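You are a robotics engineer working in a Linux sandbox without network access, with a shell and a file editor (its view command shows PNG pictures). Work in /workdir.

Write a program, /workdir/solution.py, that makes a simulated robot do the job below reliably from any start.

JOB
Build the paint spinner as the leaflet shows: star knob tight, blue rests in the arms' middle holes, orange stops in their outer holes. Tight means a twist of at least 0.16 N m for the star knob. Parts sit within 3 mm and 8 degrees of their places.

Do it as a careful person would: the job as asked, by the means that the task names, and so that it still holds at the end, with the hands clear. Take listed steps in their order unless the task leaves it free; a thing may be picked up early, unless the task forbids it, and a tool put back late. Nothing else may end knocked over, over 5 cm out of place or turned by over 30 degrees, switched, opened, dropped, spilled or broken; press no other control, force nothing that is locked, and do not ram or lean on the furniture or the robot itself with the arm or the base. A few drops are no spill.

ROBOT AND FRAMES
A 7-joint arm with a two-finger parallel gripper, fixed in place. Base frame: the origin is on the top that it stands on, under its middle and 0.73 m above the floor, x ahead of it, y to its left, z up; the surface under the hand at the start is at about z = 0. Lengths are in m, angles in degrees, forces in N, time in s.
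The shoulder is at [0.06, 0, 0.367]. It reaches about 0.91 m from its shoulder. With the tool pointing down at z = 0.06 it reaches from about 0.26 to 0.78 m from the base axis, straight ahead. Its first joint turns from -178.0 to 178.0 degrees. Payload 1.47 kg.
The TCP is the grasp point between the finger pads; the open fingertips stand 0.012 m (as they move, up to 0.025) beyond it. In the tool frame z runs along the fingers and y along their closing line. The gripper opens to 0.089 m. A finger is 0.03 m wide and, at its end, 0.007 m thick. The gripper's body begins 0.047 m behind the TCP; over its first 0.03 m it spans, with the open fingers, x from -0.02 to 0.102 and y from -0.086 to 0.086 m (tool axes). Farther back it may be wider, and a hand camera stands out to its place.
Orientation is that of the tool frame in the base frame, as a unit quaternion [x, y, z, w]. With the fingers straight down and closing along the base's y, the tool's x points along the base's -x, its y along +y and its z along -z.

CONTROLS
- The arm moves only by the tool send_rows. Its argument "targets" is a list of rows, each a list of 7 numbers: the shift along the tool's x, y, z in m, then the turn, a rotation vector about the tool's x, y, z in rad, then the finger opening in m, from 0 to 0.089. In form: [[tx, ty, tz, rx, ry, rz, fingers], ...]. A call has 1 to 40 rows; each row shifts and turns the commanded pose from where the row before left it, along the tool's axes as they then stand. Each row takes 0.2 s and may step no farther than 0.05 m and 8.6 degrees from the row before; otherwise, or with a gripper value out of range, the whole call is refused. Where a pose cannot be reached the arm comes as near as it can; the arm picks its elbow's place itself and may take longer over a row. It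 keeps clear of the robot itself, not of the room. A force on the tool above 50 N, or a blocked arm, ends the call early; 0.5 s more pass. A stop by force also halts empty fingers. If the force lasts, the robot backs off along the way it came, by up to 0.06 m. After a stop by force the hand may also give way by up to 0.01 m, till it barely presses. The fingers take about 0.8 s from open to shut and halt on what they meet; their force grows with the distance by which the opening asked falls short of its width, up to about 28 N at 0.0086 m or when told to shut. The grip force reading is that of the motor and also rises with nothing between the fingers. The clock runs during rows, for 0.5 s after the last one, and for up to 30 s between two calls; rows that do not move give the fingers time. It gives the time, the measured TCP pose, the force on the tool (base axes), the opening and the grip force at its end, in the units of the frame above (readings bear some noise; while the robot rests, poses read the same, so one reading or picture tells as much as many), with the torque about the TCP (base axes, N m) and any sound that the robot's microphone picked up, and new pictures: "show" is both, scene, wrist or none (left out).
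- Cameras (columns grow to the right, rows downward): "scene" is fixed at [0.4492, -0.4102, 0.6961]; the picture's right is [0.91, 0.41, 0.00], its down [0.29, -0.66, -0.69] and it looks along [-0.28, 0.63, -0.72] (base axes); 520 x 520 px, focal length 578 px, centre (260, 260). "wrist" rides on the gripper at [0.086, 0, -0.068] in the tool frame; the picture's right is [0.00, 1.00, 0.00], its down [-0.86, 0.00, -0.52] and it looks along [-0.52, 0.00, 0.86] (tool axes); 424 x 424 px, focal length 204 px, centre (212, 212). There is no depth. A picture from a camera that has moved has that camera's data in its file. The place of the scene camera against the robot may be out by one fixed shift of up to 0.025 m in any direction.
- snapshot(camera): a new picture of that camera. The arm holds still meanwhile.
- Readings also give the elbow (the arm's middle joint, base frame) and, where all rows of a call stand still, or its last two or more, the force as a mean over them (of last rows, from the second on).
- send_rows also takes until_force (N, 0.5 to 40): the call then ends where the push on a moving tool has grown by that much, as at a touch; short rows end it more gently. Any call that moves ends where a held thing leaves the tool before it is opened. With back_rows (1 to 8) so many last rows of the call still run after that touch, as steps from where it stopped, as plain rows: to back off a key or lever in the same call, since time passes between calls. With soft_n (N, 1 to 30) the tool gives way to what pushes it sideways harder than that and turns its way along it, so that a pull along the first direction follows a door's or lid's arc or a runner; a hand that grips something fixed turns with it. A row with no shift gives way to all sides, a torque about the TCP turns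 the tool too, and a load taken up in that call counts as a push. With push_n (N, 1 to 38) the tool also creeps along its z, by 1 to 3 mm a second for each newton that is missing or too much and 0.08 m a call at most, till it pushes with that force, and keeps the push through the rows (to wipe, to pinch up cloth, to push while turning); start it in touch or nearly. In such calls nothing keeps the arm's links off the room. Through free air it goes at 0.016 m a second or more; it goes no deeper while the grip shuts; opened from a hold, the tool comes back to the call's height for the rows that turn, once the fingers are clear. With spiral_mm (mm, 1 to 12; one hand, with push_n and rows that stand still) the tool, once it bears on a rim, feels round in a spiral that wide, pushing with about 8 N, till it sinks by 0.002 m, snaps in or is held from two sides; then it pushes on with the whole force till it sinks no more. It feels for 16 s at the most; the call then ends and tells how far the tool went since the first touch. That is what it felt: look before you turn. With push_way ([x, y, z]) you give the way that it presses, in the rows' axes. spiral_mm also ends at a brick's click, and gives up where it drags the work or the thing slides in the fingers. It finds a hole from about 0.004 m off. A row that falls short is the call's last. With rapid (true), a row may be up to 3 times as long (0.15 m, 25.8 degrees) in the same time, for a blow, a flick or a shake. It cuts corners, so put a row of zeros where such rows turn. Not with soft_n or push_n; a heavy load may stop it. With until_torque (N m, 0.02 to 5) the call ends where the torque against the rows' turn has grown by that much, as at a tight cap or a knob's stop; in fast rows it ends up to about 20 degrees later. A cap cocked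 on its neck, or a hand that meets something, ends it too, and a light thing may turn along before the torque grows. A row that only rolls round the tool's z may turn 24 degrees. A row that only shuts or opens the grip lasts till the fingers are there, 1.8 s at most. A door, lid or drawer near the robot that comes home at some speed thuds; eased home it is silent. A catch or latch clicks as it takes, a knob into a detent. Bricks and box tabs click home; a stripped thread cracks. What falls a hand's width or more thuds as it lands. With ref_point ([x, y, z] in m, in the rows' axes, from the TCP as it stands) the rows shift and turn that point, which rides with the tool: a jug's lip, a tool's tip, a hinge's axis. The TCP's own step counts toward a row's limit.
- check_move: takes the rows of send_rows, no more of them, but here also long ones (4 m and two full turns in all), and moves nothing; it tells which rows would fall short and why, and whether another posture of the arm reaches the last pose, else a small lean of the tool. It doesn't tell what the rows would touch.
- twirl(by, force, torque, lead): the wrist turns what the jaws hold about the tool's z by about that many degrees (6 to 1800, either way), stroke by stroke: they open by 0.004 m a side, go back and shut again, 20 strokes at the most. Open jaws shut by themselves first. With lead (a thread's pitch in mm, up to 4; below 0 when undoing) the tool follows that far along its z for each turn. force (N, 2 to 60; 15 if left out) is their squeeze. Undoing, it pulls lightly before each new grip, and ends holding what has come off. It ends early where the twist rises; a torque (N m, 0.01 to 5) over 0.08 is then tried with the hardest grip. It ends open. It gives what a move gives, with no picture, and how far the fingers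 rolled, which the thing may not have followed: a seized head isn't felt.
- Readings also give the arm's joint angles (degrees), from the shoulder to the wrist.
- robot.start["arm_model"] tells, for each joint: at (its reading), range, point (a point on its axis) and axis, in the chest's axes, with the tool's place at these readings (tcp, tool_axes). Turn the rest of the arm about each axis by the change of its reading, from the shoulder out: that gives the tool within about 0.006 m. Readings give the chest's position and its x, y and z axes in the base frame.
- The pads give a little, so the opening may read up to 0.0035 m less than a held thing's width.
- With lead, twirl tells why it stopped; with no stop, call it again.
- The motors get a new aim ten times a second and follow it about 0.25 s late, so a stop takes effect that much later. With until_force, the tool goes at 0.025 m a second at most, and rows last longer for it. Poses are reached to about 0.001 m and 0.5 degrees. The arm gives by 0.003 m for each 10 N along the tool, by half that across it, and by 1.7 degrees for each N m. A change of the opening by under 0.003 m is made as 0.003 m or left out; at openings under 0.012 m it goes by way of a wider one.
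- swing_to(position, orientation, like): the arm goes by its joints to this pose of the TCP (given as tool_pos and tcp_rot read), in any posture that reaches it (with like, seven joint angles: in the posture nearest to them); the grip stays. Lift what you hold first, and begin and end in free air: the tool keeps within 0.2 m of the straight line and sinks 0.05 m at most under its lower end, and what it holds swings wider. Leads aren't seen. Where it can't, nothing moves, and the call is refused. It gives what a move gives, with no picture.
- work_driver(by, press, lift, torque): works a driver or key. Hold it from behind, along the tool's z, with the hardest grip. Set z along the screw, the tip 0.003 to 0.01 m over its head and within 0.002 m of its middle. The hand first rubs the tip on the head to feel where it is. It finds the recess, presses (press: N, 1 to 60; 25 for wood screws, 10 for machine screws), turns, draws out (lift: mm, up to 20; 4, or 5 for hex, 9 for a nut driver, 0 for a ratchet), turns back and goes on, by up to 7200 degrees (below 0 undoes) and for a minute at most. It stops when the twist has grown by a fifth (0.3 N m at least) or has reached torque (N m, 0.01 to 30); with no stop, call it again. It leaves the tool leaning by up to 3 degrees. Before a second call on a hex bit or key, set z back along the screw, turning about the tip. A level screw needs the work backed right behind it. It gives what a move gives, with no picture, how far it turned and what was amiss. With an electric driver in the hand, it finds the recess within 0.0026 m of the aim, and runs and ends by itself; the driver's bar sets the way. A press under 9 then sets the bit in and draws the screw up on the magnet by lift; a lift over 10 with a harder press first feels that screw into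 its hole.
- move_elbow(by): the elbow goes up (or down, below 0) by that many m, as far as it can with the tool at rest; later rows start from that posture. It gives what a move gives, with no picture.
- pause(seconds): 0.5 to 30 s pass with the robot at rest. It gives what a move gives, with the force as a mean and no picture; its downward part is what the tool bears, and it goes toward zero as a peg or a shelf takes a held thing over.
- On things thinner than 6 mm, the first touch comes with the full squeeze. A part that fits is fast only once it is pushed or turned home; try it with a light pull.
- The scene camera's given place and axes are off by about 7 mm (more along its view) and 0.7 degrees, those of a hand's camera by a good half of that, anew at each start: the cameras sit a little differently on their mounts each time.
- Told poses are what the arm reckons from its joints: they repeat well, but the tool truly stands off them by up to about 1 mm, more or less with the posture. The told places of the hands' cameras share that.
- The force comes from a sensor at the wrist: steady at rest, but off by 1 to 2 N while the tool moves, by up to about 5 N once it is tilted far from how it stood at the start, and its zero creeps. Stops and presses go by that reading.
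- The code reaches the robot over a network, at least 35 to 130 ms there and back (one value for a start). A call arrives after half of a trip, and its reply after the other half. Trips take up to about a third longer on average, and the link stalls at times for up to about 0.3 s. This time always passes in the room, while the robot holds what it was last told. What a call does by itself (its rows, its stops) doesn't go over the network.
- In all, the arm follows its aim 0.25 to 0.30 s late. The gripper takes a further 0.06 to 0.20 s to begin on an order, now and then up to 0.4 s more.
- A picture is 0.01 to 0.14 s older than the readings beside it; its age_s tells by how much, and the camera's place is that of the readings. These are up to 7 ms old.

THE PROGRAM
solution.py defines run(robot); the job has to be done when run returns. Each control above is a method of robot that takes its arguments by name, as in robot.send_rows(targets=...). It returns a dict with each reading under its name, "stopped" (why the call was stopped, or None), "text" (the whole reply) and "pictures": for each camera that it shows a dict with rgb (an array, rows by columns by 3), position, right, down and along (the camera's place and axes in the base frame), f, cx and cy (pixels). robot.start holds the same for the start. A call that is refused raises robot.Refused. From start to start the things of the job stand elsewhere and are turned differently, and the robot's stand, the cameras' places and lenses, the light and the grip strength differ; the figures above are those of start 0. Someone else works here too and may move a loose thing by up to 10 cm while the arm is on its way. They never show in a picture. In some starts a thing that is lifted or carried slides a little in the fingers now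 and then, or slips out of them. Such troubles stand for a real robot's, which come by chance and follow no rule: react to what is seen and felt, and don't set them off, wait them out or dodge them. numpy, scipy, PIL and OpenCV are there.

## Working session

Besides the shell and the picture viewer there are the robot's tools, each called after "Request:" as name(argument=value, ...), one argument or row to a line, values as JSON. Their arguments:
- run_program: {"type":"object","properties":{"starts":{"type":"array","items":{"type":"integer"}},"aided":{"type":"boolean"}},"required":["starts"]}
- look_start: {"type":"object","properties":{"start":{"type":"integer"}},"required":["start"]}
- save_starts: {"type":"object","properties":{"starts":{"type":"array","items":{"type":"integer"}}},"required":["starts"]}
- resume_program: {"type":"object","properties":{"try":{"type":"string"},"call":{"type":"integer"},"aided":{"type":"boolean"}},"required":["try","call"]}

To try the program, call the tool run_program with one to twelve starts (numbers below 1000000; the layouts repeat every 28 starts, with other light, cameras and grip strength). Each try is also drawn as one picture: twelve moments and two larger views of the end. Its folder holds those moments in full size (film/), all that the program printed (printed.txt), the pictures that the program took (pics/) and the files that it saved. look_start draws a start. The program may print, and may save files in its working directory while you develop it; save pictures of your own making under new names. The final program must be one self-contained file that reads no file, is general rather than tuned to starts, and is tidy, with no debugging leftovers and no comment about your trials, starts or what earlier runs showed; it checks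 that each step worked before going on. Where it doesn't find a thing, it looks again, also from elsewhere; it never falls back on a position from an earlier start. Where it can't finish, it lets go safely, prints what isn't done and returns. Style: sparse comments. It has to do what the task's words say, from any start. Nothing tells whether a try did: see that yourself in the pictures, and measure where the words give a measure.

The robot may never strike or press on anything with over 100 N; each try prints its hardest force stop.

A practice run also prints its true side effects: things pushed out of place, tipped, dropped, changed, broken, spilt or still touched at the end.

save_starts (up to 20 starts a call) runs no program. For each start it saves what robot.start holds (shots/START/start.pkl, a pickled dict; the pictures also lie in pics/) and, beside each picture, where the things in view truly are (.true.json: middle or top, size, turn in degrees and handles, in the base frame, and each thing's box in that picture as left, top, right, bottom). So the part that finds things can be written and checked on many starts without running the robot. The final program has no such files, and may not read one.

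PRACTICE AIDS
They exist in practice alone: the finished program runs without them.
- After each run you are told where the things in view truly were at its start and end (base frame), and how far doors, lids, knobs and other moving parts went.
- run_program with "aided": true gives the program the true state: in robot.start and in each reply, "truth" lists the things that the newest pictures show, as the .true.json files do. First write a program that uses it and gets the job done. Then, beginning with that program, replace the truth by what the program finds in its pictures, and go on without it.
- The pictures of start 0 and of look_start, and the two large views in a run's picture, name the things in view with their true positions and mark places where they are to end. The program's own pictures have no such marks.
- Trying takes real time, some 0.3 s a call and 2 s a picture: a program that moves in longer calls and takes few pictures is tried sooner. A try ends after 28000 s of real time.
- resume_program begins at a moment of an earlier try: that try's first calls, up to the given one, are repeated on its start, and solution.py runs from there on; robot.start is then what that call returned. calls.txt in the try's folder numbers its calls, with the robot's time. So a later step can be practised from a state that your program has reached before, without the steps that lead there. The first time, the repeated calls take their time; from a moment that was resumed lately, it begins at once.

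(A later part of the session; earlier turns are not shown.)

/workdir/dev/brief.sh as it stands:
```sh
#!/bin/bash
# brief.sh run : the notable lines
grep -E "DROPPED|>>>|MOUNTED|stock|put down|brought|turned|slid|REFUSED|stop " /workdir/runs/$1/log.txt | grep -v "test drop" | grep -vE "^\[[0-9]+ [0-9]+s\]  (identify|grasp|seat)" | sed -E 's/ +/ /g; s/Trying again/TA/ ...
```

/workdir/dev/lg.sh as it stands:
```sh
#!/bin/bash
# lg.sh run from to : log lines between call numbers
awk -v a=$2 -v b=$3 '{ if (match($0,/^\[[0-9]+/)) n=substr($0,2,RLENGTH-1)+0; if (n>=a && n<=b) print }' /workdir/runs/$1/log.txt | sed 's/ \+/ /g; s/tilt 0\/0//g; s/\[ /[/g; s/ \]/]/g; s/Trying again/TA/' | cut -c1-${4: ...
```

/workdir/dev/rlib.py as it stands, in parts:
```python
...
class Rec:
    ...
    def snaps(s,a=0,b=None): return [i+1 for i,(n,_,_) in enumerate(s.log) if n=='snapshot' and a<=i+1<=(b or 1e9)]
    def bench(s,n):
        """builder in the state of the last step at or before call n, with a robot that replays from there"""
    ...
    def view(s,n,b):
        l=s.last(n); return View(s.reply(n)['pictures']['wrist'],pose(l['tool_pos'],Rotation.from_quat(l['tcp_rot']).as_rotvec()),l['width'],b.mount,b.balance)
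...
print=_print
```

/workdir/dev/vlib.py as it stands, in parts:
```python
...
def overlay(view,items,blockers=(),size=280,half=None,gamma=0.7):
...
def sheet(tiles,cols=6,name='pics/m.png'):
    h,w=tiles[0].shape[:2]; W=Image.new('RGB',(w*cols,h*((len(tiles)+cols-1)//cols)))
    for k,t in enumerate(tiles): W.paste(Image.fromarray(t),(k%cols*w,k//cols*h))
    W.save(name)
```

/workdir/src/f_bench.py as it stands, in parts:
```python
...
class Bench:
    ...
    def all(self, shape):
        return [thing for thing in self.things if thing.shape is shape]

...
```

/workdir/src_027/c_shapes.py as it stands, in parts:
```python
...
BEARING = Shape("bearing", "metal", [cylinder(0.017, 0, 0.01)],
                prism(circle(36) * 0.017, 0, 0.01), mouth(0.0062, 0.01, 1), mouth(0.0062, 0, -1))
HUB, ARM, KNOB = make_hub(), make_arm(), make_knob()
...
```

```bash
cd /workdir; for s in 29 37 41; do echo "== $s"; dev/brief.sh 032_start$s | cut -c1-1900; done
```

```text
== 29
32 stock {};49 slid [23. 39.8 0. ] 0;70 DROPPED bearing [181.7 248.1 150.8];96 stock {};135 M bearing;155 DROPPED hub [245.9 221.5 177. ];183 stock {};224 M hub;TA: the fingers met something on their way to the arm;TA: no way to take the arm;269 put down;269 brought out arm;269 turned over [0.0, 0.7, 0.2];296 turned over [0.2, 0.3, 0.1];315 DROPPED arm [238.9 168.4 165.9];341 stock {};359 turned rotor -25 [-0.2, 0.3, 0.1];382 DROPPED arm [231.7 184.5 177.1];408 stock {};433 turned over [-0.3, 0.4, -0.1];470 M arm;492 turned over [-0.2, 0.2, -0.2];529 M arm;545 DROPPED knob [231.8 279.8 167.9];573 stock {};23x TA: no way to put the knob down;Not mounted: 1 knob, 4 rest, 4 stop.;END calls 614 pictures 145;
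== 37
32 stock {};53 slid [32.5 32.5 0. ] 0;75 DROPPED bearing [259. 215. 178.3];101 stock {};TA: no way to take the bearing;126 slid [ 11.8 -20.4 0. ] -30;28x TA: no way to take the bearing;Not mounted: 1 bearing, 1 hub, 2 arm, 1 knob, 4 rest, 4 stop.;END calls 304 pictures 127;
== 41
31 stock {};47 DROPPED bearing [362.3 14.1 143.7];72 stock {};115 M bearing;131 DROPPED hub [438.5 -28.6 177.7];159 stock {};TA: the hub is not where it was;185 stock {};TA: the hub is not where it was;212 stock {};TA: the hub is not where it was;237 stock {'hub': 0};TA: a hub is missing;259 stock {};TA: the hub is not where it was;287 stock {};TA: the hub is not where it was;315 stock {};355 M hub;389 M arm;409 DROPPED arm [431.8 9.5 180.5];434 stock {}; REFUSED 452 swing_to it found no way there; nothing moved; REFUSED 453 swing_to it found no way there; nothing moved; REFUSED 454 swing_to it found no way there; nothing moved; REFUSED 455 swing_to it found no way there; nothing moved; REFUSED 456 swing_to it found no way there; nothing moved; REFUSED 457 swing_to it found no way there; nothing moved; REFUSED 458 swing_to it found no way there; nothing moved; REFUSED 459 swing_to it found no way there; nothing moved;TA: no way to stand the arm on its end;468 put down; REFUSED 483 swing_to it found no way there; nothing moved; REFUSED 484 swing_to it found no way there; nothing moved; REFUSED 485 swing_to it found no way there; nothing moved; REFUSED 486 swing_to it found no way there; nothing moved; REFUSED 487 swing_to it found no way there; nothing moved; REFUSED 488 swing_to it found no way there; nothing moved; REFUSED 490 swing_to it found no way there; nothing moved; REFUSED 492 swing_to it found no way there; nothing moved;TA: no way to stand the arm on its end;501 put down; REFUSED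 517 swing_to it found no way there; nothing moved; REFUSED 518 swing_to it found no way there; nothing moved; REFUSED 519 swing_to it found no way there; nothing moved; REFUSED 520 swing_to it found no way there; nothing moved; REFUSED 521 swing_to it found no way there; nothing moved;TA: no way to stand the arm on its end;530 put down;552 turned over [0.1, 0.1, 0.6]; stop 573 swin
```

```bash
cd /workdir; sed -i 's/s\/>>> \/\//s\/>>> \/\/; s\/REFUSED [0-9]+\/REFUSED\//' dev/brief.sh; dev/brief.sh 032_start41 | cut -c600-; dev/lg.sh 032_start29 540 620 150 | tail -9;  dev/lg.sh 032_start37 101 140 150 | tail -8; dev/lg.sh 032_start41 640 660 150 | tail -5; cat > dev/t40.py <<'E'
exec(open('dev/rlib.py').read())
tiles=[]
for nm,n,sh in (('032_start29',590,KNOB),('032_start37',150,BEARING),('032_start41',700,KNOB)):
    r=Rec(nm); b=r.bench(n); th=b.all(sh)[0]; k=max(k for k in r.states if k<=n)
    s=r.snaps(k-8,k+8)
    if nm=='032_start29': s=r.snaps(573,590)
    tiles+=[overlay(r.view(m,b),[(sh,th.T)],size=300,half=90) for m in s[-4:]]; print(nm,th.middle*1000,th.T[:3,2],len(s))
sheet(tiles,4)
E
python3 dev/t40.py
```

```text
no way there; nothing moved;TA: no way to stand the arm on its end;501 put down;5x  REFUSED swing_to it found no way there; nothing moved;TA: no way to stand the arm on its end;530 put down;552 turned over [0.1, 0.1, 0.6]; stop 573 swing_to the held thing left the tool; the commanded pose i [0.0, -0.2, 0.6] [0.;TA: the arm stopped on its way: the held thing left the tool; the commanded pose is now th;596 stock {}; REFUSED swing_to it found no way there; nothing moved;622 put down;622 brought out arm;655 M arm;17x TA: no way to take the knob;Not mounted: 1 knob, 4 rest, 4 stop.;END calls 728 pictures 224;
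[573 961s] inspected 0 0
[573 961s] stock {} leaflet 3 cloths 7
[577 973s] identify star knob 2 0.52 err [-0.4 -0.5 -0.1] tilt 180/180 true [180. 351. 12.]
[581 984s] confirm err [-0.2 -0.3 0.1] tilt 180/180 true [180. 351. 12.]
[585 991s] grasp star knob tool az 109 lean -30 side -0 grip [1.3 0. 8.9] pitch 150.0 w 0.0348
[588 994s] in hand 0.52 err [-0.5 -0.2 -0.3] tilt 180/180 tool az 109 lean -30 side -0 grip [1.9 -0. 8.4] pitch 150.2 w 0.0348
>>> TA: no way to put the star knob down
>>> Not mounted: 1 star knob, 4 blue rest, 4 orange stop.
>>> END calls 614 pictures 145
[116 204s] confirm err [0.2 -0.5 0.5]  true [258. 216. 43.]
[121 213s] grasp foot tool az 30 lean -0 side 0 grip [-0.1 -0. 72.6] pitch 0.0 w 0.0116
[126 223s] slid [11.8 -20.4 0.] -30 err [11.2 -20.2 0.5]  true [258. 216. 43.]
[130 228s] spinner 2 True err [-0. 0.1 0.4] 
[134 233s] identify bearing 2 0.57 err [-164.9 73.1 6.6] tilt 28/3 true [249. 236. 20.]
[136 236s] identify bearing 3 0.56 err [-166.6 72.1 4.3] tilt 37/3 true [249. 236. 20.]
>>> TA: no way to take the bearing
[140 247s] identify bearing 2 0.61 err [-164.8 74. 7.7] tilt 29/3 true [249. 236. 20.]
[655 1075s] spinner 2 True err [0.3 -0.6 -0.2] |err [0.2 -0.4 -0.4]  yaw 0.0
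[655 1075s] seat arm -0.4 0.76 err [0.3 -0.2 -0.5] tilt 180/0 yaw -89.6 true [438. -28. 65.]
[655 1075s] MOUNTED arm
[660 1079s] identify star knob 2 0.61 err [-0.3 -0.1 -0.3] tilt 180/180 true [487. 272. 12.]
>>> TA: no way to take the star knob
032_start29 [160.9 411.1  20.2] [-0. -0.  1.] 5
032_start37 [ 84.9 310.5  27.4] [ 0.3 -0.3  0.9] 8
032_start41 [486.8 271.8  11.6] [ 0.  0. -1.] 9
```

View /workdir/pics/m.png

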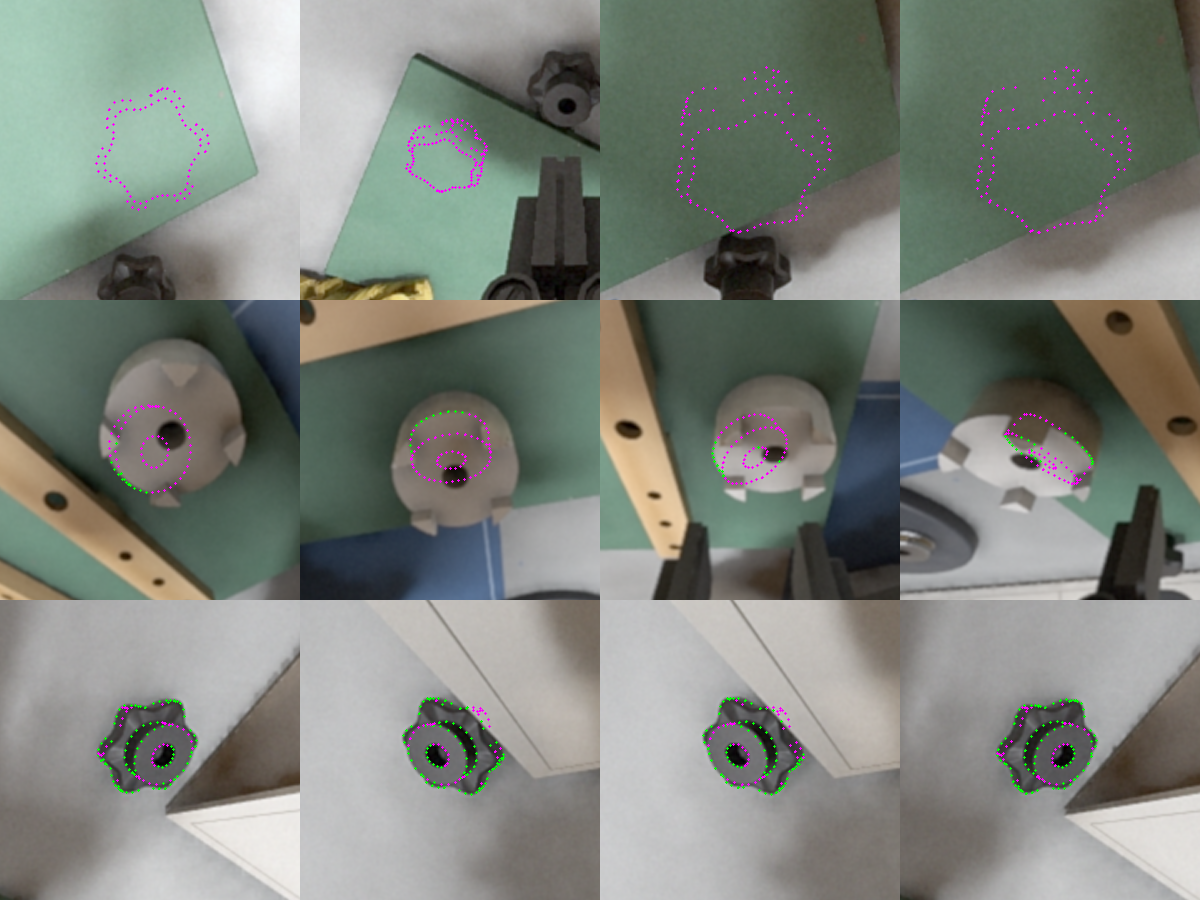

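```bash
cd /workdir && ls && wc -l src/*.py && cat src/a_geometry.py src/b_robot.py
```

```text
dev
pics
runs
shots
solution.py
src
src_023
src_027
start0
   151 src/a_geometry.py
   243 src/b_robot.py
   115 src/c_shapes.py
   185 src/d_match.py
   296 src/e_find.py
   249 src/f_bench.py
   172 src/g_holds.py
   626 src/h_build.py
  2037 total
"""Builds the paint spinner: bearing, hub, two arms, star knob, four rests, four stops.

Lengths are in metres, poses are 4x4 matrices in the base frame. A part's own z is its
axis and points up once it is mounted; its origin lies in its underside.
"""
import heapq
import itertools

import cv2
import numpy as np
from scipy.spatial import ConvexHull
from scipy.spatial.transform import Rotation

X, Y, Z = np.eye(3)
rad = np.radians


class Trouble(Exception):
    """A step did not work; it may be tried again."""


# ---------------------------------------------------------------- geometry

def norm(v):
    return np.linalg.norm(v, axis=-1)


def unit(v):
    return v / np.maximum(norm(v), 1e-12)[..., None]


def heading(angle):
    return np.stack([np.cos(angle), np.sin(angle), np.zeros_like(angle)], -1)


def bearing_of(v):
    return np.arctan2(v[..., 1], v[..., 0])


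def wrap(angle, period=2 * np.pi):
    return (angle + period / 2) % period - period / 2


def grid(*axes):
    return np.array(list(itertools.product(*axes)), float).T


def pose(at=(0, 0, 0), turn=(0, 0, 0)):
    """Poses from positions and rotation vectors; leading axes broadcast."""
    at, turn = np.broadcast_arrays(np.asarray(at, float), np.asarray(turn, float))
    out = np.zeros(at.shape[:-1] + (4, 4))
    out[..., :3, :3] = Rotation.from_rotvec(turn.reshape(-1, 3).copy()).as_matrix().reshape(at.shape + (3,))
    out[..., :3, 3] = at
    out[..., 3, 3] = 1
    return out


def spin(axis, angle):
    return pose(turn=np.asarray(angle, float)[..., None] * axis)


def inverse(T):
    return np.linalg.inv(T)


def carry(T, points):
    return points @ np.swapaxes(T[..., :3, :3], -1, -2) + T[..., None, :3, 3]


def turn_of(T):
    return Rotation.from_matrix(T[..., :3, :3]).as_rotvec()


def tilt_of(T):
    return np.arccos(np.clip(T[..., 2, 2], -1, 1))


def shifted(T, by):
    out = np.array(T)
    out[..., :3, 3] += by
    return out


class Solid:
    """A box, or a cylinder about its own z, given by its middle and half sizes."""

    def __init__(self, T, half, round=False):
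        self.T, self.half, self.round = T, np.array(half, float), round

    def moved(self, T):
        return Solid(T @ self.T, self.half, self.round)

    def local(self, points):
        return (points - self.T[:3, 3]) @ self.T[:3, :3]

    def distance(self, points):
        p = self.local(points)
        if self.round:
            d = np.stack([np.hypot(p[..., 0], p[..., 1]) - self.half[0], np.abs(p[..., 2]) - self.half[2]], -1)
        else:
            d = np.abs(p) - self.half
        return norm(np.maximum(d, 0)) + np.minimum(d.max(-1), 0)

    def hides(self, points, eye, grow=0.0):
        """Whether the solid stands between each point and the eye."""
        p, half = self.local(points), self.half + grow
        d = self.local(eye) - p + 1e-12
        a, b = (-half - p) / d, (half - p) / d
        near, far = np.minimum(a, b), np.maximum(a, b)
        if self.round:
            dd = d[..., 0] ** 2 + d[..., 1] ** 2
            mid = -(p[..., 0] * d[..., 0] + p[..., 1] * d[..., 1]) / dd
            chord = mid ** 2 - (p[..., 0] ** 2 + p[..., 1] ** 2 - half[0] ** 2) / dd
            span = np.sign(chord) * np.sqrt(np.abs(chord))
            near, far = np.maximum(near[..., 2], mid - span), np.minimum(far[..., 2], mid + span)
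        else:
            near, far = near.max(-1), far.min(-1)
        return np.maximum(near, 0) < np.minimum(far, 1)


def box(low, high):
    low, high = np.array(low, float), np.array(high, float)
    return Solid(pose((low + high) / 2), (high - low) / 2)


def cylinder(radius, z0, z1, x=0.0, y=0.0):
    return Solid(pose((x, y, (z0 + z1) / 2)), (radius, radius, (z1 - z0) / 2), round=True)


def balls(start, end, radius, count):
    return np.c_[np.linspace(start, end, count), np.broadcast_to(radius, count)]


def clearance(spheres, solids, horizon=0.05):
    """Least gap of each set of spheres (sets, n, 4) to the solids, as far as the horizon."""
    gap = np.full(len(spheres), horizon)
    if spheres.size:
        middle = spheres[..., :3].mean(1)
        size = (norm(spheres[..., :3] - middle[:, None]) + spheres[..., 3]).max(1)
        for solid in solids:
            near = solid.distance(middle) - size < gap
            if near.any():
                gap[near] = np.minimum(gap[near], (solid.distance(spheres[near, :, :3]) - spheres[near, :, 3]).min(1))
    return gap


def carry_balls(T, spheres):
    points = carry(T, spheres[:, :3])
    return np.concatenate([points, np.broadcast_to(spheres[:, 3:], points.shape[:-1] + (1,))], -1)


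# ---------------------------------------------------------------- the robot's own shape

JOINT_POINTS = np.array([[0.06, 0, 0.367], [0.06, 0, 0.367], [0.06, 0, 0.66], [0.1125, 0, 0.66],
                         [0.035, 0, 1.0025], [0.035, 0, 1.0025], [-0.041, 0, 1.0995]])
JOINT_AXES = (2, 1, 2, 1, 2, 1, 2)
JOINT_LOW = rad([-170, -112, -170, 30, -170, -90, -168])
JOINT_HIGH = rad([170, 114, 170, 179.5, 170, 125, 168])
FLANGE_TO_TCP = pose((0, 0, 0.1498), Z * np.pi)
SHOULDER = JOINT_POINTS[0] * (1, 1, 0)
LINKS = {2: balls((0, 0, -0.1), (0.045, 0, 0), 0.062, 3),
         4: np.r_[balls((0, 0, -0.27), (0, 0, -0.07), 0.052, 5), [[0, 0, 0, 0.058]]],
         6: balls((0, 0, -0.11), (0, 0, 0), 0.042, 4)}
PLATE = box((-0.132, -0.13, 0.064), (0.149, 0.222, 0.101))
STAND = [PLATE, cylinder(0.135, 0, 0.07), cylinder(0.064, 0.1, 0.42, x=0.06), cylinder(0.03, 0.1, 1.2, -0.092, 0.17)]
TABLE = box((-2, -2, -1), (2, 2, 0))
CAMERA = pose((0.0865, 0, -0.0678), Y * rad(-31.1)) @ spin(Z, np.pi / 2)
OPEN = 0.088


def fingertip(opening):
    """How far the fingertips stand beyond the TCP; they swing forward as they close."""
    return np.sqrt(0.055 ** 2 - (opening / 2 - 0.009) ** 2) - 0.030


def finger_balls(opening):
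    tip, parts = fingertip(opening), []
    for side in (-1, 1):
        for back, radius in ((0.0015, 0.0015), (0.0035, 0.0035), (0.011, 0.004), (0.021, 0.006), (0.033, 0.007)):
            y, x = side * (opening / 2 + max(radius, 0.003)), 0.0155 - radius
            parts.append(balls((-x, y, tip - back), (x, y, tip - back), radius, 4 if back < 0.02 else 3))
    return np.concatenate(parts)


def hand_balls(opening):
    tip = fingertip(opening)
    parts = [balls((0, 0, -0.125), (0, 0, -0.1), (0.045, 0.036), 2),
             balls((-0.042, 0, -0.125), (-0.042, 0, -0.105), 0.02, 2),
             balls((0.05, 0, -0.125), (0.07, 0, -0.1), 0.012, 2), [[0.09, 0, -0.077, 0.025]]]
    for side in (-1, 1):
        parts += [balls((0, side * 0.029, -0.105), (0, side * 0.029, -0.072), (0.03, 0.026), 2),
                  balls((0, side * (opening / 2 + 0.012), tip - 0.046), (0, side * (opening / 2 + 0.027), tip - 0.064),
                        (0.012, 0.015), 2),
                  [[0, side * (opening / 4 + 0.042), tip - 0.085, 0.013]]]
    return np.concatenate(parts)


def hand_solids(opening):
    tip, solids = fingertip(opening), [box((-0.024, -0.056, -0.15), (0.024, 0.056, -0.047))]
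    for side in (-1, 1):
        for wide, thick, ahead, behind in ((0.0155, 0.008, 0, 0.02), (0.0155, 0.014, 0.012, 0.042), (0.014, 0.04, 0.04, 0.08)):
            low, high = sorted((side * opening / 2, side * (opening / 2 + thick)))
            solids.append(box((-wide, low, tip - behind), (wide, high, tip - ahead)))
    return solids


def link_frames(q):
    """Frames of the seven links for postures (n, 7)."""
    frames, T = [], np.eye(4)
    cos, sin = np.cos(q), np.sin(q)
    for i, axis in enumerate(JOINT_AXES):
        step = np.tile(np.eye(4), (len(q), 1, 1))
        a, b = (0, 1) if axis == 2 else (2, 0)
        step[:, a, a] = step[:, b, b] = cos[:, i]
        step[:, b, a], step[:, a, b] = sin[:, i], -sin[:, i]
        step[:, :3, 3] = JOINT_POINTS[i] - (JOINT_POINTS[i - 1] if i else 0)
        T = T @ step
        frames.append(T)
    return frames


def tool_pose(q):
    return link_frames(q)[-1] @ FLANGE_TO_TCP


def link_balls(q):
    frames = link_frames(q)
    return np.concatenate([carry_balls(frames[i], spheres) for i, spheres in LINKS.items()], 1)


def postures(goals, seed=None):
    """Elbow-up postures for tool poses (n, 4, 4), and whether each is reached."""
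    if seed is None:
        swing = bearing_of(goals[:, :3, 3] - 0.25 * goals[:, :3, 2] - SHOULDER)
        q = np.tile([0, 0.2, 0, 2.3, 0, 0.7, 0], (len(goals), 1))
        q[:, 0] = swing
        q[:, 6] = wrap(swing - bearing_of(goals[:, :3, 1]) - np.pi / 2)
    else:
        q = np.array(np.broadcast_to(seed, (len(goals), 7)))
    rounds = 30 if seed is None else 12
    for k in range(rounds):
        frames = link_frames(q)
        T = frames[-1] @ FLANGE_TO_TCP
        miss = np.c_[goals[:, :3, 3] - T[:, :3, 3], 0.3 * turn_of(goals @ np.swapaxes(T, 1, 2))]
        axes = np.stack([f[:, :3, a] for f, a in zip(frames, JOINT_AXES)], 1)
        levers = T[:, None, :3, 3] - np.stack([f[:, :3, 3] for f in frames], 1)
        Jt = np.concatenate([np.cross(axes, levers), 0.3 * axes], 2)
        J = np.swapaxes(Jt, 1, 2)
        pull = -q * (0, 0, 0.5, 0, 0.15, 0, 0) * (seed is None and k < rounds - 5)
        rest = miss[..., None] - J @ pull[..., None]
        step = pull + (Jt @ np.linalg.solve(J @ Jt + 1e-4 * np.eye(6), rest))[..., 0]
        q += step * np.minimum(1, 0.4 / (np.abs(step).max(1, keepdims=True) + 1e-9))
        if seed is None:
            q[:, 6] = wrap(q[:, 6])
        q[:, :6] = np.clip(q[:, :6], JOINT_LOW[:6], JOINT_HIGH[:6])
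    return q, (norm(miss) < 5e-4) & (np.abs(q[:, 6]) < JOINT_HIGH[6])


def strain(q):
    """A cost that grows toward the joints' ends and with a twisted elbow or wrist."""
    near = np.maximum(0, 1 - np.minimum(q - JOINT_LOW, JOINT_HIGH - q) / rad([20, 20, 20, 6, 20, 20, 45]))
    return (near ** 2).sum(-1) + 0.4 * q[..., 2] ** 2 + 0.15 * q[..., 4] ** 2 + 0.03 * q[..., 6] ** 2


def pointing_down(at, azimuth, lean=0.0):
    """Tool poses with the camera toward the azimuth; a positive lean lifts the camera's side."""
    return pose(at, np.asarray(azimuth, float)[..., None] * Z) @ spin(X, np.pi) @ spin(Y, lean)


# ---------------------------------------------------------------- moving

class Arm:
    """Moves the robot; `room` is a function that lists the solids to keep clear of."""

    def __init__(self, robot, room):
        self.robot, self.room = robot, room
        self.order = OPEN
        self.load = np.zeros((0, 4))
        self.note(robot.start)

    def note(self, reply):
        self.reply = reply
        self.T = pose(reply["tool_pos"], Rotation.from_quat(reply["tcp_rot"]).as_rotvec())
        self.q = rad(reply["joint angles"])
        self.opening = reply["width"]
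        return reply

    def rows_to(self, goal, start=None, stride=0.045):
        start = self.T if start is None else start
        shift, turn = goal[:3, 3] - start[:3, 3], turn_of(inverse(start) @ goal)
        count = int(max(1, np.ceil(norm(shift) / stride), np.ceil(norm(turn) / rad(8))))
        return [[*((start @ pose(turn=turn * i / count))[:3, :3].T @ shift / count).tolist(),
                 *(turn / count).tolist(), self.order] for i in range(count)]

    def send(self, rows, **options):
        return self.note(self.robot.send_rows(targets=rows, **options))

    def line(self, goal, stride=0.045, **options):
        """A straight move; returns why it stopped early, or None."""
        return self.send(self.rows_to(goal, stride=stride)[:40], **options)["stopped"]

    def miss(self, goal):
        return norm(goal[:3, 3] - self.T[:3, 3]) + 0.03 * norm(turn_of(inverse(self.T) @ goal))

    def rows_through(self, goals):
        return [row for start, goal in zip([self.T, *goals], goals) for row in self.rows_to(goal, start)][:40]

    def can_follow(self, goals):
        return "would fall short" not in self.robot.check_move(targets=self.rows_through(goals))["text"]

    def fingers(self, opening):
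        self.order = float(np.clip(opening, 0, OPEN))
        self.send([[0, 0, 0, 0, 0, 0, self.order]])

    def gaps(self, q, opening=None, load=None, solids=None):
        """Least gap of arm, hand and load to the room, for each posture."""
        opening = self.opening if opening is None else opening
        solids = STAND + [TABLE] + (self.room() if solids is None else solids)
        hand = np.concatenate([finger_balls(opening), hand_balls(opening), self.load if load is None else load])
        return np.minimum(clearance(carry_balls(tool_pose(q), hand), solids), clearance(link_balls(q)[:, 3:], solids))

    def free_way(self, a, b, margin):
        count = int(np.abs(b - a).max() / rad(2.5)) + 2
        gaps = self.gaps(np.linspace(a, b, count))
        ramp = np.linspace(0, 0.003 * count, count)
        return np.all(gaps >= np.minimum(margin, np.minimum(gaps[0] + ramp, gaps[-1] + ramp[::-1])) - 0.002)

    def route(self, goal, margin):
        """The shortest chain of clear joint moves from the present posture to the goal."""
        nodes = [self.q, goal]
        for q in (self.q, goal):
            T = tool_pose(q[None])[0]
            inward = unit((SHOULDER - T[:3, 3]) * (1, 1, 0))
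            ways = np.array([Z * 0.05, Z * 0.12, Z * 0.22, Z * 0.12 + inward * 0.1, -T[:3, 2] * 0.08])
            above, reached = postures(shifted(np.tile(T, (len(ways), 1, 1)), ways), q)
            nodes += list(above[reached]) + [np.r_[q[0], rad([-18, 0, 125, 0, 74]), q[6]]]
        queue, done = [(0.0, [0])], set()
        while queue:
            cost, path = heapq.heappop(queue)
            if path[-1] in done or (len(path) > 1 and not self.free_way(nodes[path[-2]], nodes[path[-1]], margin)):
                continue
            if path[-1] == 1:
                return [nodes[i] for i in path[1:]]
            done.add(path[-1])
            for i in set(range(len(nodes))) - done:
                heapq.heappush(queue, (cost + 0.5 + norm(nodes[i] - nodes[path[-1]]), path + [i]))
        return None

    def travel(self, goal):
        """Goes to a posture through free air; tells whether there was a way."""
        route = self.route(goal, 0.025) or self.route(goal, 0.012)
        legs = zip([self.q] + route, route) if route else []
        for q in [q for a, b in legs for q in np.linspace(a, b, int(abs(b - a)[0] / rad(100)) + 2)[1:]]:
            T = tool_pose(q[None])[0]
            try:
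                self.note(self.robot.swing_to(position=T[:3, 3].tolist(), like=np.degrees(q).tolist(),
                                              orientation=Rotation.from_matrix(T[:3, :3]).as_quat().tolist()))
            except self.robot.Refused:
                return False
            if self.reply["stopped"] or self.miss(T) > 0.01:
                raise Trouble(f"the arm stopped on its way: {self.reply['stopped']}")
        return bool(route)

    def go(self, goal, stride=0.03):
        """A short straight move through free air that must arrive."""
        for _ in range(2):
            stopped = self.line(goal, stride)
            if stopped:
                raise Trouble(f"the arm stopped on its way: {stopped}")
            if self.miss(goal) < 0.008:
                return
        raise Trouble("the arm fell short")

    def settle(self, goal, within):
        for _ in range(4):
            if norm(goal[:3, 3] - self.T[:3, 3]) > within:
                self.go(goal)

    def twirl(self, by, **options):
        """Starts with the last joint off its middle, so that the strokes keep away from its ends."""
        self.line(self.T @ spin(Z, np.sign(by) * rad(45) - self.q[6]))
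        reply = self.note(self.robot.twirl(by=by, lead=np.sign(by) * 1.25, **options))
        self.order = min(self.opening, OPEN)
        return reply["stopped"] or ""

    def feel(self, goal, stride, force, **options):
        """A slow straight move that ends at a touch; tells whether it touched."""
        for _ in range(int(norm(goal[:3, 3] - self.T[:3, 3]) / (36 * stride))):
            part = shifted(self.T, unit(goal[:3, 3] - self.T[:3, 3]) * 36 * stride)
            if self.line(part, stride, until_force=force, **options):
                return True
        return bool(self.line(goal, stride, until_force=force, **options))
```

```bash
cd /workdir && cat src/c_shapes.py src/d_match.py
```

```text
# ---------------------------------------------------------------- the things' shapes

def circle(sides):
    return heading(np.arange(sides) * 2 * np.pi / sides)[:, :2] / np.cos(np.pi / sides) ** 0.7


def rectangle(a, b):
    return np.array([(a, b), (-a, b), (-a, -b), (a, -b)])


def loft(outline, profile, T=np.eye(4), spacing=0.003):
    """Edge samples of an outline that is scaled and raised by each (scale, z) of the profile.

    A sample holds its point, the stretch of edge it stands for, and the normals of the two faces there.
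    """
    rings = np.array([np.c_[outline * scale, np.full(len(outline), z)] for scale, z in profile])
    beside = np.roll(rings, -1, 1)
    faces = unit(np.cross(beside[1:] - rings[:-1], rings[1:] - beside[:-1]))
    widening, rise = np.diff(profile, axis=0).T
    faces[rise == 0] = -np.sign(widening[rise == 0, None, None]) * Z
    edges = np.concatenate([np.stack([rings[1:-1], beside[1:-1], faces[:-1], faces[1:]], 2),
                            np.stack([rings[:-1], rings[1:], np.roll(faces, 1, 1), faces], 2)])
    samples = []
    for start, end, one, other in edges.reshape(-1, 4, 3):
        count = max(1, round(norm(end - start) / spacing))
        if one @ other < 0.9999:
            samples += [(start + (end - start) * (i + 0.5) / count, (end - start) / count, one, other)
                        for i in range(count)]
    samples = np.array(samples) @ T[:3, :3].T
    samples[:, 0] += T[:3, 3]
    return samples


def prism(outline, z0, z1, **options):
    return loft(outline, [(0, z0), (1, z0), (1, z1), (0, z1)], **options)


def mouth(radius, z, way, x=0.0):
    """The rim of a hole that opens upward (way 1) or downward (way -1)."""
    rim = loft(circle(16), [(radius * 1.1, z), (radius, z), (radius, z - way * 1e-5)][::way], pose((x, 0, 0)))
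    return rim[norm(rim[:, 1]) > 1e-4]


class Shape:
    """A kind of thing: its colour, its edges for the pictures, and its solids for hiding and collisions."""

    def __init__(self, name, colour, solids, *edges, turns=0):
        self.name, self.colour, self.solids, self.turns = name, colour, solids, turns
        self.points, self.stretch, self.one, self.other = np.concatenate(edges).transpose(1, 0, 2)
        self.sharp = (self.one * self.other).sum(1) < np.cos(rad(28))
        self.height = self.points[:, 2].max()
        self.radius = norm(self.points[:, :2]).max()
        self.middle = Z * self.height / 2
        self.balls = np.array([[*solid.T[:3, 3], np.hypot(solid.half[0], solid.half[2])] for solid in solids[:2]])


def make_hub():
    post = np.r_[[(0.0143, 0.0143)], 0.0275 * heading(rad(np.linspace(31.3, 58.7, 4)))[:, :2]]
    quarters = [spin(Z, k * np.pi / 2) for k in range(4)]
    body = prism(circle(48) * 0.0275, 0, 0.022)
    body = body[(body[:, 0, 2] < 0.0219) | (np.abs(body[:, 0, :2]).min(1) < 0.0143)]
    posts = np.concatenate([prism(post, 0.022, 0.031, T=T) for T in quarters])
    posts = posts[(posts[:, 0, 2] > 0.0221) | (norm(posts[:, 0, :2]) < 0.027)]
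    solids = [cylinder(0.0275, 0, 0.022)] + [box((0.0143, 0.0143, 0.021), (0.0205, 0.0205, 0.031)).moved(T) for T in quarters]
    return Shape("hub", "metal", solids, body, posts, mouth(0.0063, 0.022, 1), mouth(0.0063, 0, -1), turns=4)


def make_arm():
    """With its notch up."""
    side = np.array([(0.125, 0), (0.125, 0.014), (0.0145, 0.014), (0.0145, 0.007)])
    side = np.r_[side, side[::-1] * (-1, 1)]
    body = prism(side, -0.014, 0.014, T=spin(X, np.pi / 2), spacing=0.005)
    holes = [mouth(0.0041, z, way, sign * x) for x in HOLES for sign in (1, -1) for z, way in ((0.014, 1), (0, -1))]
    solids = [box((-0.125, -0.014, 0), (0.125, 0.014, 0.007)), box((0.0145, -0.014, 0), (0.125, 0.014, 0.014)),
              box((-0.125, -0.014, 0), (-0.0145, 0.014, 0.014))]
    return Shape("arm", "wood", solids, body, mouth(0.0063, 0.007, 1), mouth(0.0063, 0, -1), *holes, turns=2)


def make_knob():
    angle = np.arange(48) * np.pi / 24
    star = heading(angle)[:, :2] * (0.0155 + 0.0034 * ((1 + np.cos(6 * angle)) / 2) ** 1.3)[:, None]
    return Shape("star knob", "dark", [cylinder(0.0105, 0, 0.012), cylinder(0.0163, 0.0125, 0.0243)],
                 loft(circle(24), [(0, 0), (0.0105, 0), (0.0105, 0.0115), (0.012, 0.0115)]), mouth(0.004, 0, -1),
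                 loft(star, [(0.8, 0.0115), (1, 0.0133), (1, 0.0217), (0.85, 0.0243), (0, 0.0243)]), turns=6)


def make_peg(name, colour, solids, top):
    profile = [(0, 0), (0.003, 0), (0.004, 0.001), (0.004, PIN), (top[0][0], PIN), *top, (0, top[-1][1])]
    return Shape(name, colour, [cylinder(0.004, 0, PIN + 0.001), *solids], loft(circle(24), profile))


HOLES, PIN = (0.05, 0.08, 0.11), 0.012
FOOT = Shape("foot", "dark", [cylinder(0.08, 0, 0.01), cylinder(0.0195, 0, 0.026), cylinder(0.006, 0, 0.073),
                              cylinder(0.004, 0, 0.086)],
             loft(circle(64), [(0, 0), (0.08, 0), (0.08, 0.01), (0, 0.01)]),
             loft(circle(24), [(0.03, 0.01), (0.0215, 0.01), (0.019, 0.026), (0.006, 0.026), (0.006, 0.072),
                               (0.004, 0.074), (0.004, 0.085), (0.003, 0.086), (0, 0.086)]))
BEARING = Shape("bearing", "metal", [cylinder(0.017, 0, 0.01)],
                prism(circle(36) * 0.017, 0, 0.01), mouth(0.0062, 0.01, 1), mouth(0.0062, 0, -1))
HUB, ARM, KNOB = make_hub(), make_arm(), make_knob()
ARM.balls = balls((-0.112, 0, 0.007), (0.112, 0, 0.007), 0.016, 13)
REST = make_peg("blue rest", "blue", [cylinder(0.011, PIN, 0.0253), cylinder(0.007, PIN, 0.029), cylinder(0.003, PIN, 0.034)],
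                [(0.011, 0.0253), (0.003, 0.034)])
STOP = make_peg("orange stop", "orange", [cylinder(0.008, PIN, 0.048)], [(0.0079, 0.047), (0.0068, 0.048)])
PARTS_BOARD = Shape("parts board", "green", [box((-0.14, -0.095, 0), (0.14, 0.095, 0.008))],
                    prism(rectangle(0.14, 0.095), 0, 0.008, spacing=0.008), turns=2)
PEG_BOARD = Shape("peg board", "board", [box((-0.103, -0.055, 0), (0.103, 0.055, 0.008)),
                                         box((-0.088, -0.04, 0), (0.088, 0.04, 0.022))],
                  prism(rectangle(0.103, 0.055), 0, 0.008, spacing=0.008),
                  prism(rectangle(0.088, 0.04), 0.008, 0.022, spacing=0.008), turns=2)
GROUNDED = (FOOT, PARTS_BOARD, PEG_BOARD)
STUD_TOP = 0.086
SEAT = {BEARING: 0.026, HUB: 0.036, ARM: 0.058, KNOB: 0.073, REST: 0.06, STOP: 0.06}  # the underside's height, mounted


# ---------------------------------------------------------------- matching shapes to pictures

def ramp(value, low, high):
    return np.clip((value - low) / (high - low), 0, 1)


# hue from and to, saturation at which a colour begins and is full, brightness under which it fades
HUES = {"orange": (10, 21, 0.36, 0.56, 12), "wood": (24, 42, 0.13, 0.24, 45), "green": (95, 175, 0.08, 0.18, 8),
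        "blue": (200, 226, 0.36, 0.68, 3), "red": (-12, 5, 0.3, 0.45, 15), "yellow": (42, 58, 0.42, 0.55, 15),
        "bluish": (195, 240, 0.1, 0.38, 5)}


def likeness(colour, rgb):
    """How well each pixel suits a colour, from 0 to 1."""
    if colour == "board":
        return np.maximum(likeness("green", rgb), likeness("wood", rgb))
    hsv = cv2.cvtColor(rgb.reshape(1, -1, 3), cv2.COLOR_RGB2HSV).reshape(rgb.shape) if rgb.size else rgb
    hue, chroma, value = hsv[..., 0], hsv[..., 1] * hsv[..., 2], hsv[..., 2]
    if colour in HUES:
        low, high, pale, full, dim = HUES[colour]
        beyond = np.abs(wrap(hue - (low + high) / 2, 360)) - (high - low) / 2
        like = ramp(beyond, 2 + (high - low) / 5, 0) * ramp(chroma / (value + dim), pale, full)
        return like * (1 - likeness("yellow", rgb)) if colour == "wood" else like
    if colour == "dark":
        return ramp(np.log(value + chroma + 5), np.log(250), np.log(15))
    return ramp(chroma / (value + 40), 0.27, 0.12) * (1 - likeness("green", rgb))


def grey_balance(pictures):
    """Channel gains that make the pictures' light, pale areas grey."""
    rgb = np.concatenate([picture["rgb"][::4, ::4].reshape(-1, 3) for picture in pictures]).astype(float)
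    rgb, gains = rgb[(rgb.mean(1) > 95) & (rgb.max(1) < 245)], np.ones(3)
    for share in (0.6, 0.7, 0.8, 0.87):
        pale = rgb[(rgb * gains).min(1) > share * (rgb * gains).max(1)]
        if len(pale) > 100:
            gains = np.median(pale.mean(1, keepdims=True) / pale, 0)
    return gains


class Sight:
    """What the wrist camera can see from a tool pose. `mount` is its pose on the tool, shared by all sights."""

    def __init__(self, picture, tool, opening, mount):
        self.tool, self.mount = tool, mount
        self.hand = [solid.moved(tool) for solid in hand_solids(opening)]
        self.f, self.centre = picture["f"], np.array([picture["cx"], picture["cy"]]) - 0.5

    @property
    def camera(self):
        return self.tool @ self.mount

    def pixels(self, points):
        """Where points appear, and whether that is within the picture."""
        local = (points - self.camera[:3, 3]) @ self.camera[:3, :3]
        uv = self.f * local[..., :2] / np.maximum(local[..., 2:], 1e-3)
        return uv + self.centre, np.all(np.abs(uv) < self.centre - 4, -1) & (local[..., 2] > 0.02)

    def sees(self, points, blockers):
        free, eye = self.pixels(points)[1], self.camera[:3, 3]
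        if free.any():
            flat = points[free]
            middle = flat.mean(0)
            sight, spread = np.linspace(eye, middle, 30), norm(flat - middle).max() + 0.015
            for solid in self.hand + blockers:
                if solid.distance(sight).min() < spread:
                    free[free] = ~solid.hides(points[free], eye, 0.0003 if solid in self.hand else -0.0012)
        return free


class View(Sight):
    def __init__(self, picture, tool, opening, mount, balance):
        super().__init__(picture, tool, opening, mount)
        rgb = np.float32(picture["rgb"] * balance)
        self.fine, self.coarse = cv2.GaussianBlur(rgb, (0, 0), 0.6), cv2.GaussianBlur(rgb, (0, 0), 1.2)

    def colours(self, uv, coarse=False):
        flat = np.float32(uv).reshape(-1, 2)
        padded = np.resize(flat, (len(flat) // 512 + 1, 512, 2))
        found = cv2.remap(self.coarse if coarse else self.fine, padded, None, cv2.INTER_LINEAR,
                          borderMode=cv2.BORDER_REPLICATE)
        return found.reshape(-1, 3)[:len(flat)].reshape(uv.shape[:-1] + (3,))


def contrast(change):
    grey = change.mean(-1, keepdims=True)
    return grey[..., 0] ** 2 + 1.5 * ((change - grey) ** 2).sum(-1)


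class Match:
    """The picture's edges beside a shape's edges, for several poses of the shape at once."""

    def __init__(self, shape, poses, view, blockers, reach):
        camera = view.camera
        eyes = np.einsum("hji,hj->hi", poses[:, :3, :3], camera[:3, 3] - poses[:, :3, 3])
        front = [eyes @ normal.T > (normal * shape.points).sum(1) for normal in (shape.one, shape.other)]
        h, i = np.nonzero((front[0] != front[1]) | (front[0] & shape.sharp))
        for solid in shape.solids:
            free = ~solid.hides(shape.points[i], eyes[h], -0.0004)
            h, i = h[free], i[free]
        points = np.einsum("nij,nj->ni", poses[h, :3, :3], shape.points[i]) + poses[h, :3, 3]
        free = view.sees(points, blockers)
        h, i, points = h[free], i[free], points[free]
        outline = front[0][h, i] != front[1][h, i]

        ray = (points - camera[:3, 3]) @ camera[:3, :3]
        turn = camera[:3, :3].T @ poses[h, :3, :3]
        stretch, outward = (np.einsum("nij,nj->ni", turn, v) for v in (shape.stretch[i], shape.one[i] + shape.other[i]))
        across = np.cross(ray, stretch)
        length = norm(across[:, :2]) + 1e-12
        across *= (np.where((across * outward).sum(1) < 0, -1, 1) / length)[:, None]
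        self.pose, self.points, self.uv = h, points, view.pixels(points)[0]
        self.slope = view.f / ray[:, 2:] * across @ camera[:3, :3].T
        self.weight = np.minimum(view.f * length / ray[:, 2] ** 2, 6) * np.where(outline, 1, 0.5)
        self.offset, self.support = self.scan(shape.colour, view, across[:, :2], outline, reach)

    def scan(self, colour, view, normal, outline, reach):
        step = 1 if reach <= 4 else reach / 4
        steps = np.arange(-np.ceil(reach / step) - 2, np.ceil(reach / step) + 3) * step
        line = self.uv[:, None] + steps[:, None] * normal[:, None]
        aside = 0.8 * step * normal[:, None, ::-1] * (1, -1)
        left, right = view.colours(line + aside, step > 1.4), view.colours(line - aside, step > 1.4)
        rgb = (left + right) / 2
        change = contrast(rgb[:, 2:] - rgb[:, :-2]) - contrast(left - right)[:, 1:-1]
        edge = np.sqrt(np.maximum(change, 0))
        before, here, after = edge[:, :-2], edge[:, 1:-1], edge[:, 2:]
        offset = steps[2:-2] + step * np.clip((after - before) / (4 * here - 2 * before - 2 * after + 1e-9), -0.5, 0.5)
        faint = 0.1 * (rgb[:, 2:-2].mean(-1) + 40)
        support = here ** 2 / (here ** 2 + faint ** 2) * (here >= np.maximum(before, after))
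        like = likeness(colour, rgb)
        if colour == "dark":
            like = ramp(like - like.min(1, keepdims=True), 0.03, 0.15)
        inside, outside = (likeness("bluish", rgb) if colour == "blue" else like)[:, :-4], like[:, 4:]  # blur pales blue
        support *= np.where(outline[:, None], (0.2 + 0.8 * inside) * (1 - 0.6 * outside * (colour != "metal")),
                            0.3 + 0.7 * np.maximum(inside, outside))
        best = np.argmax(support * np.exp(-(offset / reach) ** 2 * 1.5), 1)[:, None]
        return np.take_along_axis(offset, best, 1)[:, 0], np.take_along_axis(support, best, 1)[:, 0]

    def trust(self, scale):
        return self.weight * self.support / (1 + (self.offset / scale) ** 2) ** 2

    def totals(self, count):
        """For each pose, the length of edge that the picture bears out and the length that should show."""
        borne = self.weight * self.support * np.exp(-(self.offset / 1.2) ** 2)
        return np.array([np.bincount(self.pose, values, count) for values in (borne, self.weight)])


def stiffness(shift, turn, frame=np.eye(4)):
    """How firmly a pose is believed, from its spreads along and about the frame's axes."""
    axes = np.kron(np.eye(2), frame[:3, :3])
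    return axes @ np.diag(np.r_[np.ones(3) * shift, np.ones(3) * turn] ** -2.0) @ axes.T


def nudged(shape, poses, steps):
    middle = carry(poses, shape.middle[None])[..., 0, :]
    return pose(middle + steps[..., :3], steps[..., 3:]) @ shifted(poses, -middle)


def refine(shape, starts, views, blockers, belief, reaches, poses=None):
    """Draws the poses onto the pictures' edges, searching by each reach in turn (pixels)."""
    poses, count = starts if poses is None else poses, len(starts)
    for reach in reaches:
        middle = carry(poses, shape.middle[None])[:, 0]
        drift = np.c_[middle - carry(starts, shape.middle[None])[:, 0], turn_of(poses @ np.swapaxes(starts, 1, 2))]
        A, b = np.tile(belief, (count, 1, 1)), -drift @ belief
        for view in views:
            match = Match(shape, poses, view, blockers, reach)
            J = np.c_[match.slope, np.cross(match.points - middle[match.pose], match.slope)]
            weighted = J * (match.trust(0.6 * reach) / reach ** 2)[:, None]
            np.add.at(A, match.pose, weighted[:, :, None] * J[:, None])
            np.add.at(b, match.pose, weighted * match.offset[:, None])
        poses = nudged(shape, poses, 1.2 * np.linalg.solve(A, b[..., None])[..., 0])
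    return poses


def judge(shape, poses, views, blockers):
    """For each pose, the share of its edges that the views bear out, and a merit for choosing among poses."""
    borne, due = sum(Match(shape, poses, view, blockers, 2).totals(len(poses)) for view in views)
    sunk = np.maximum(0, -0.003 - (poses[:, 2, :3] @ shape.points.T).min(1) - poses[:, 2, 3])
    return borne / (due + 15), borne - (0.4 + 20 * sunk) * due


def agreement(shape, T, views, blockers):
    return judge(shape, T[None], views, blockers)[0][0]
```

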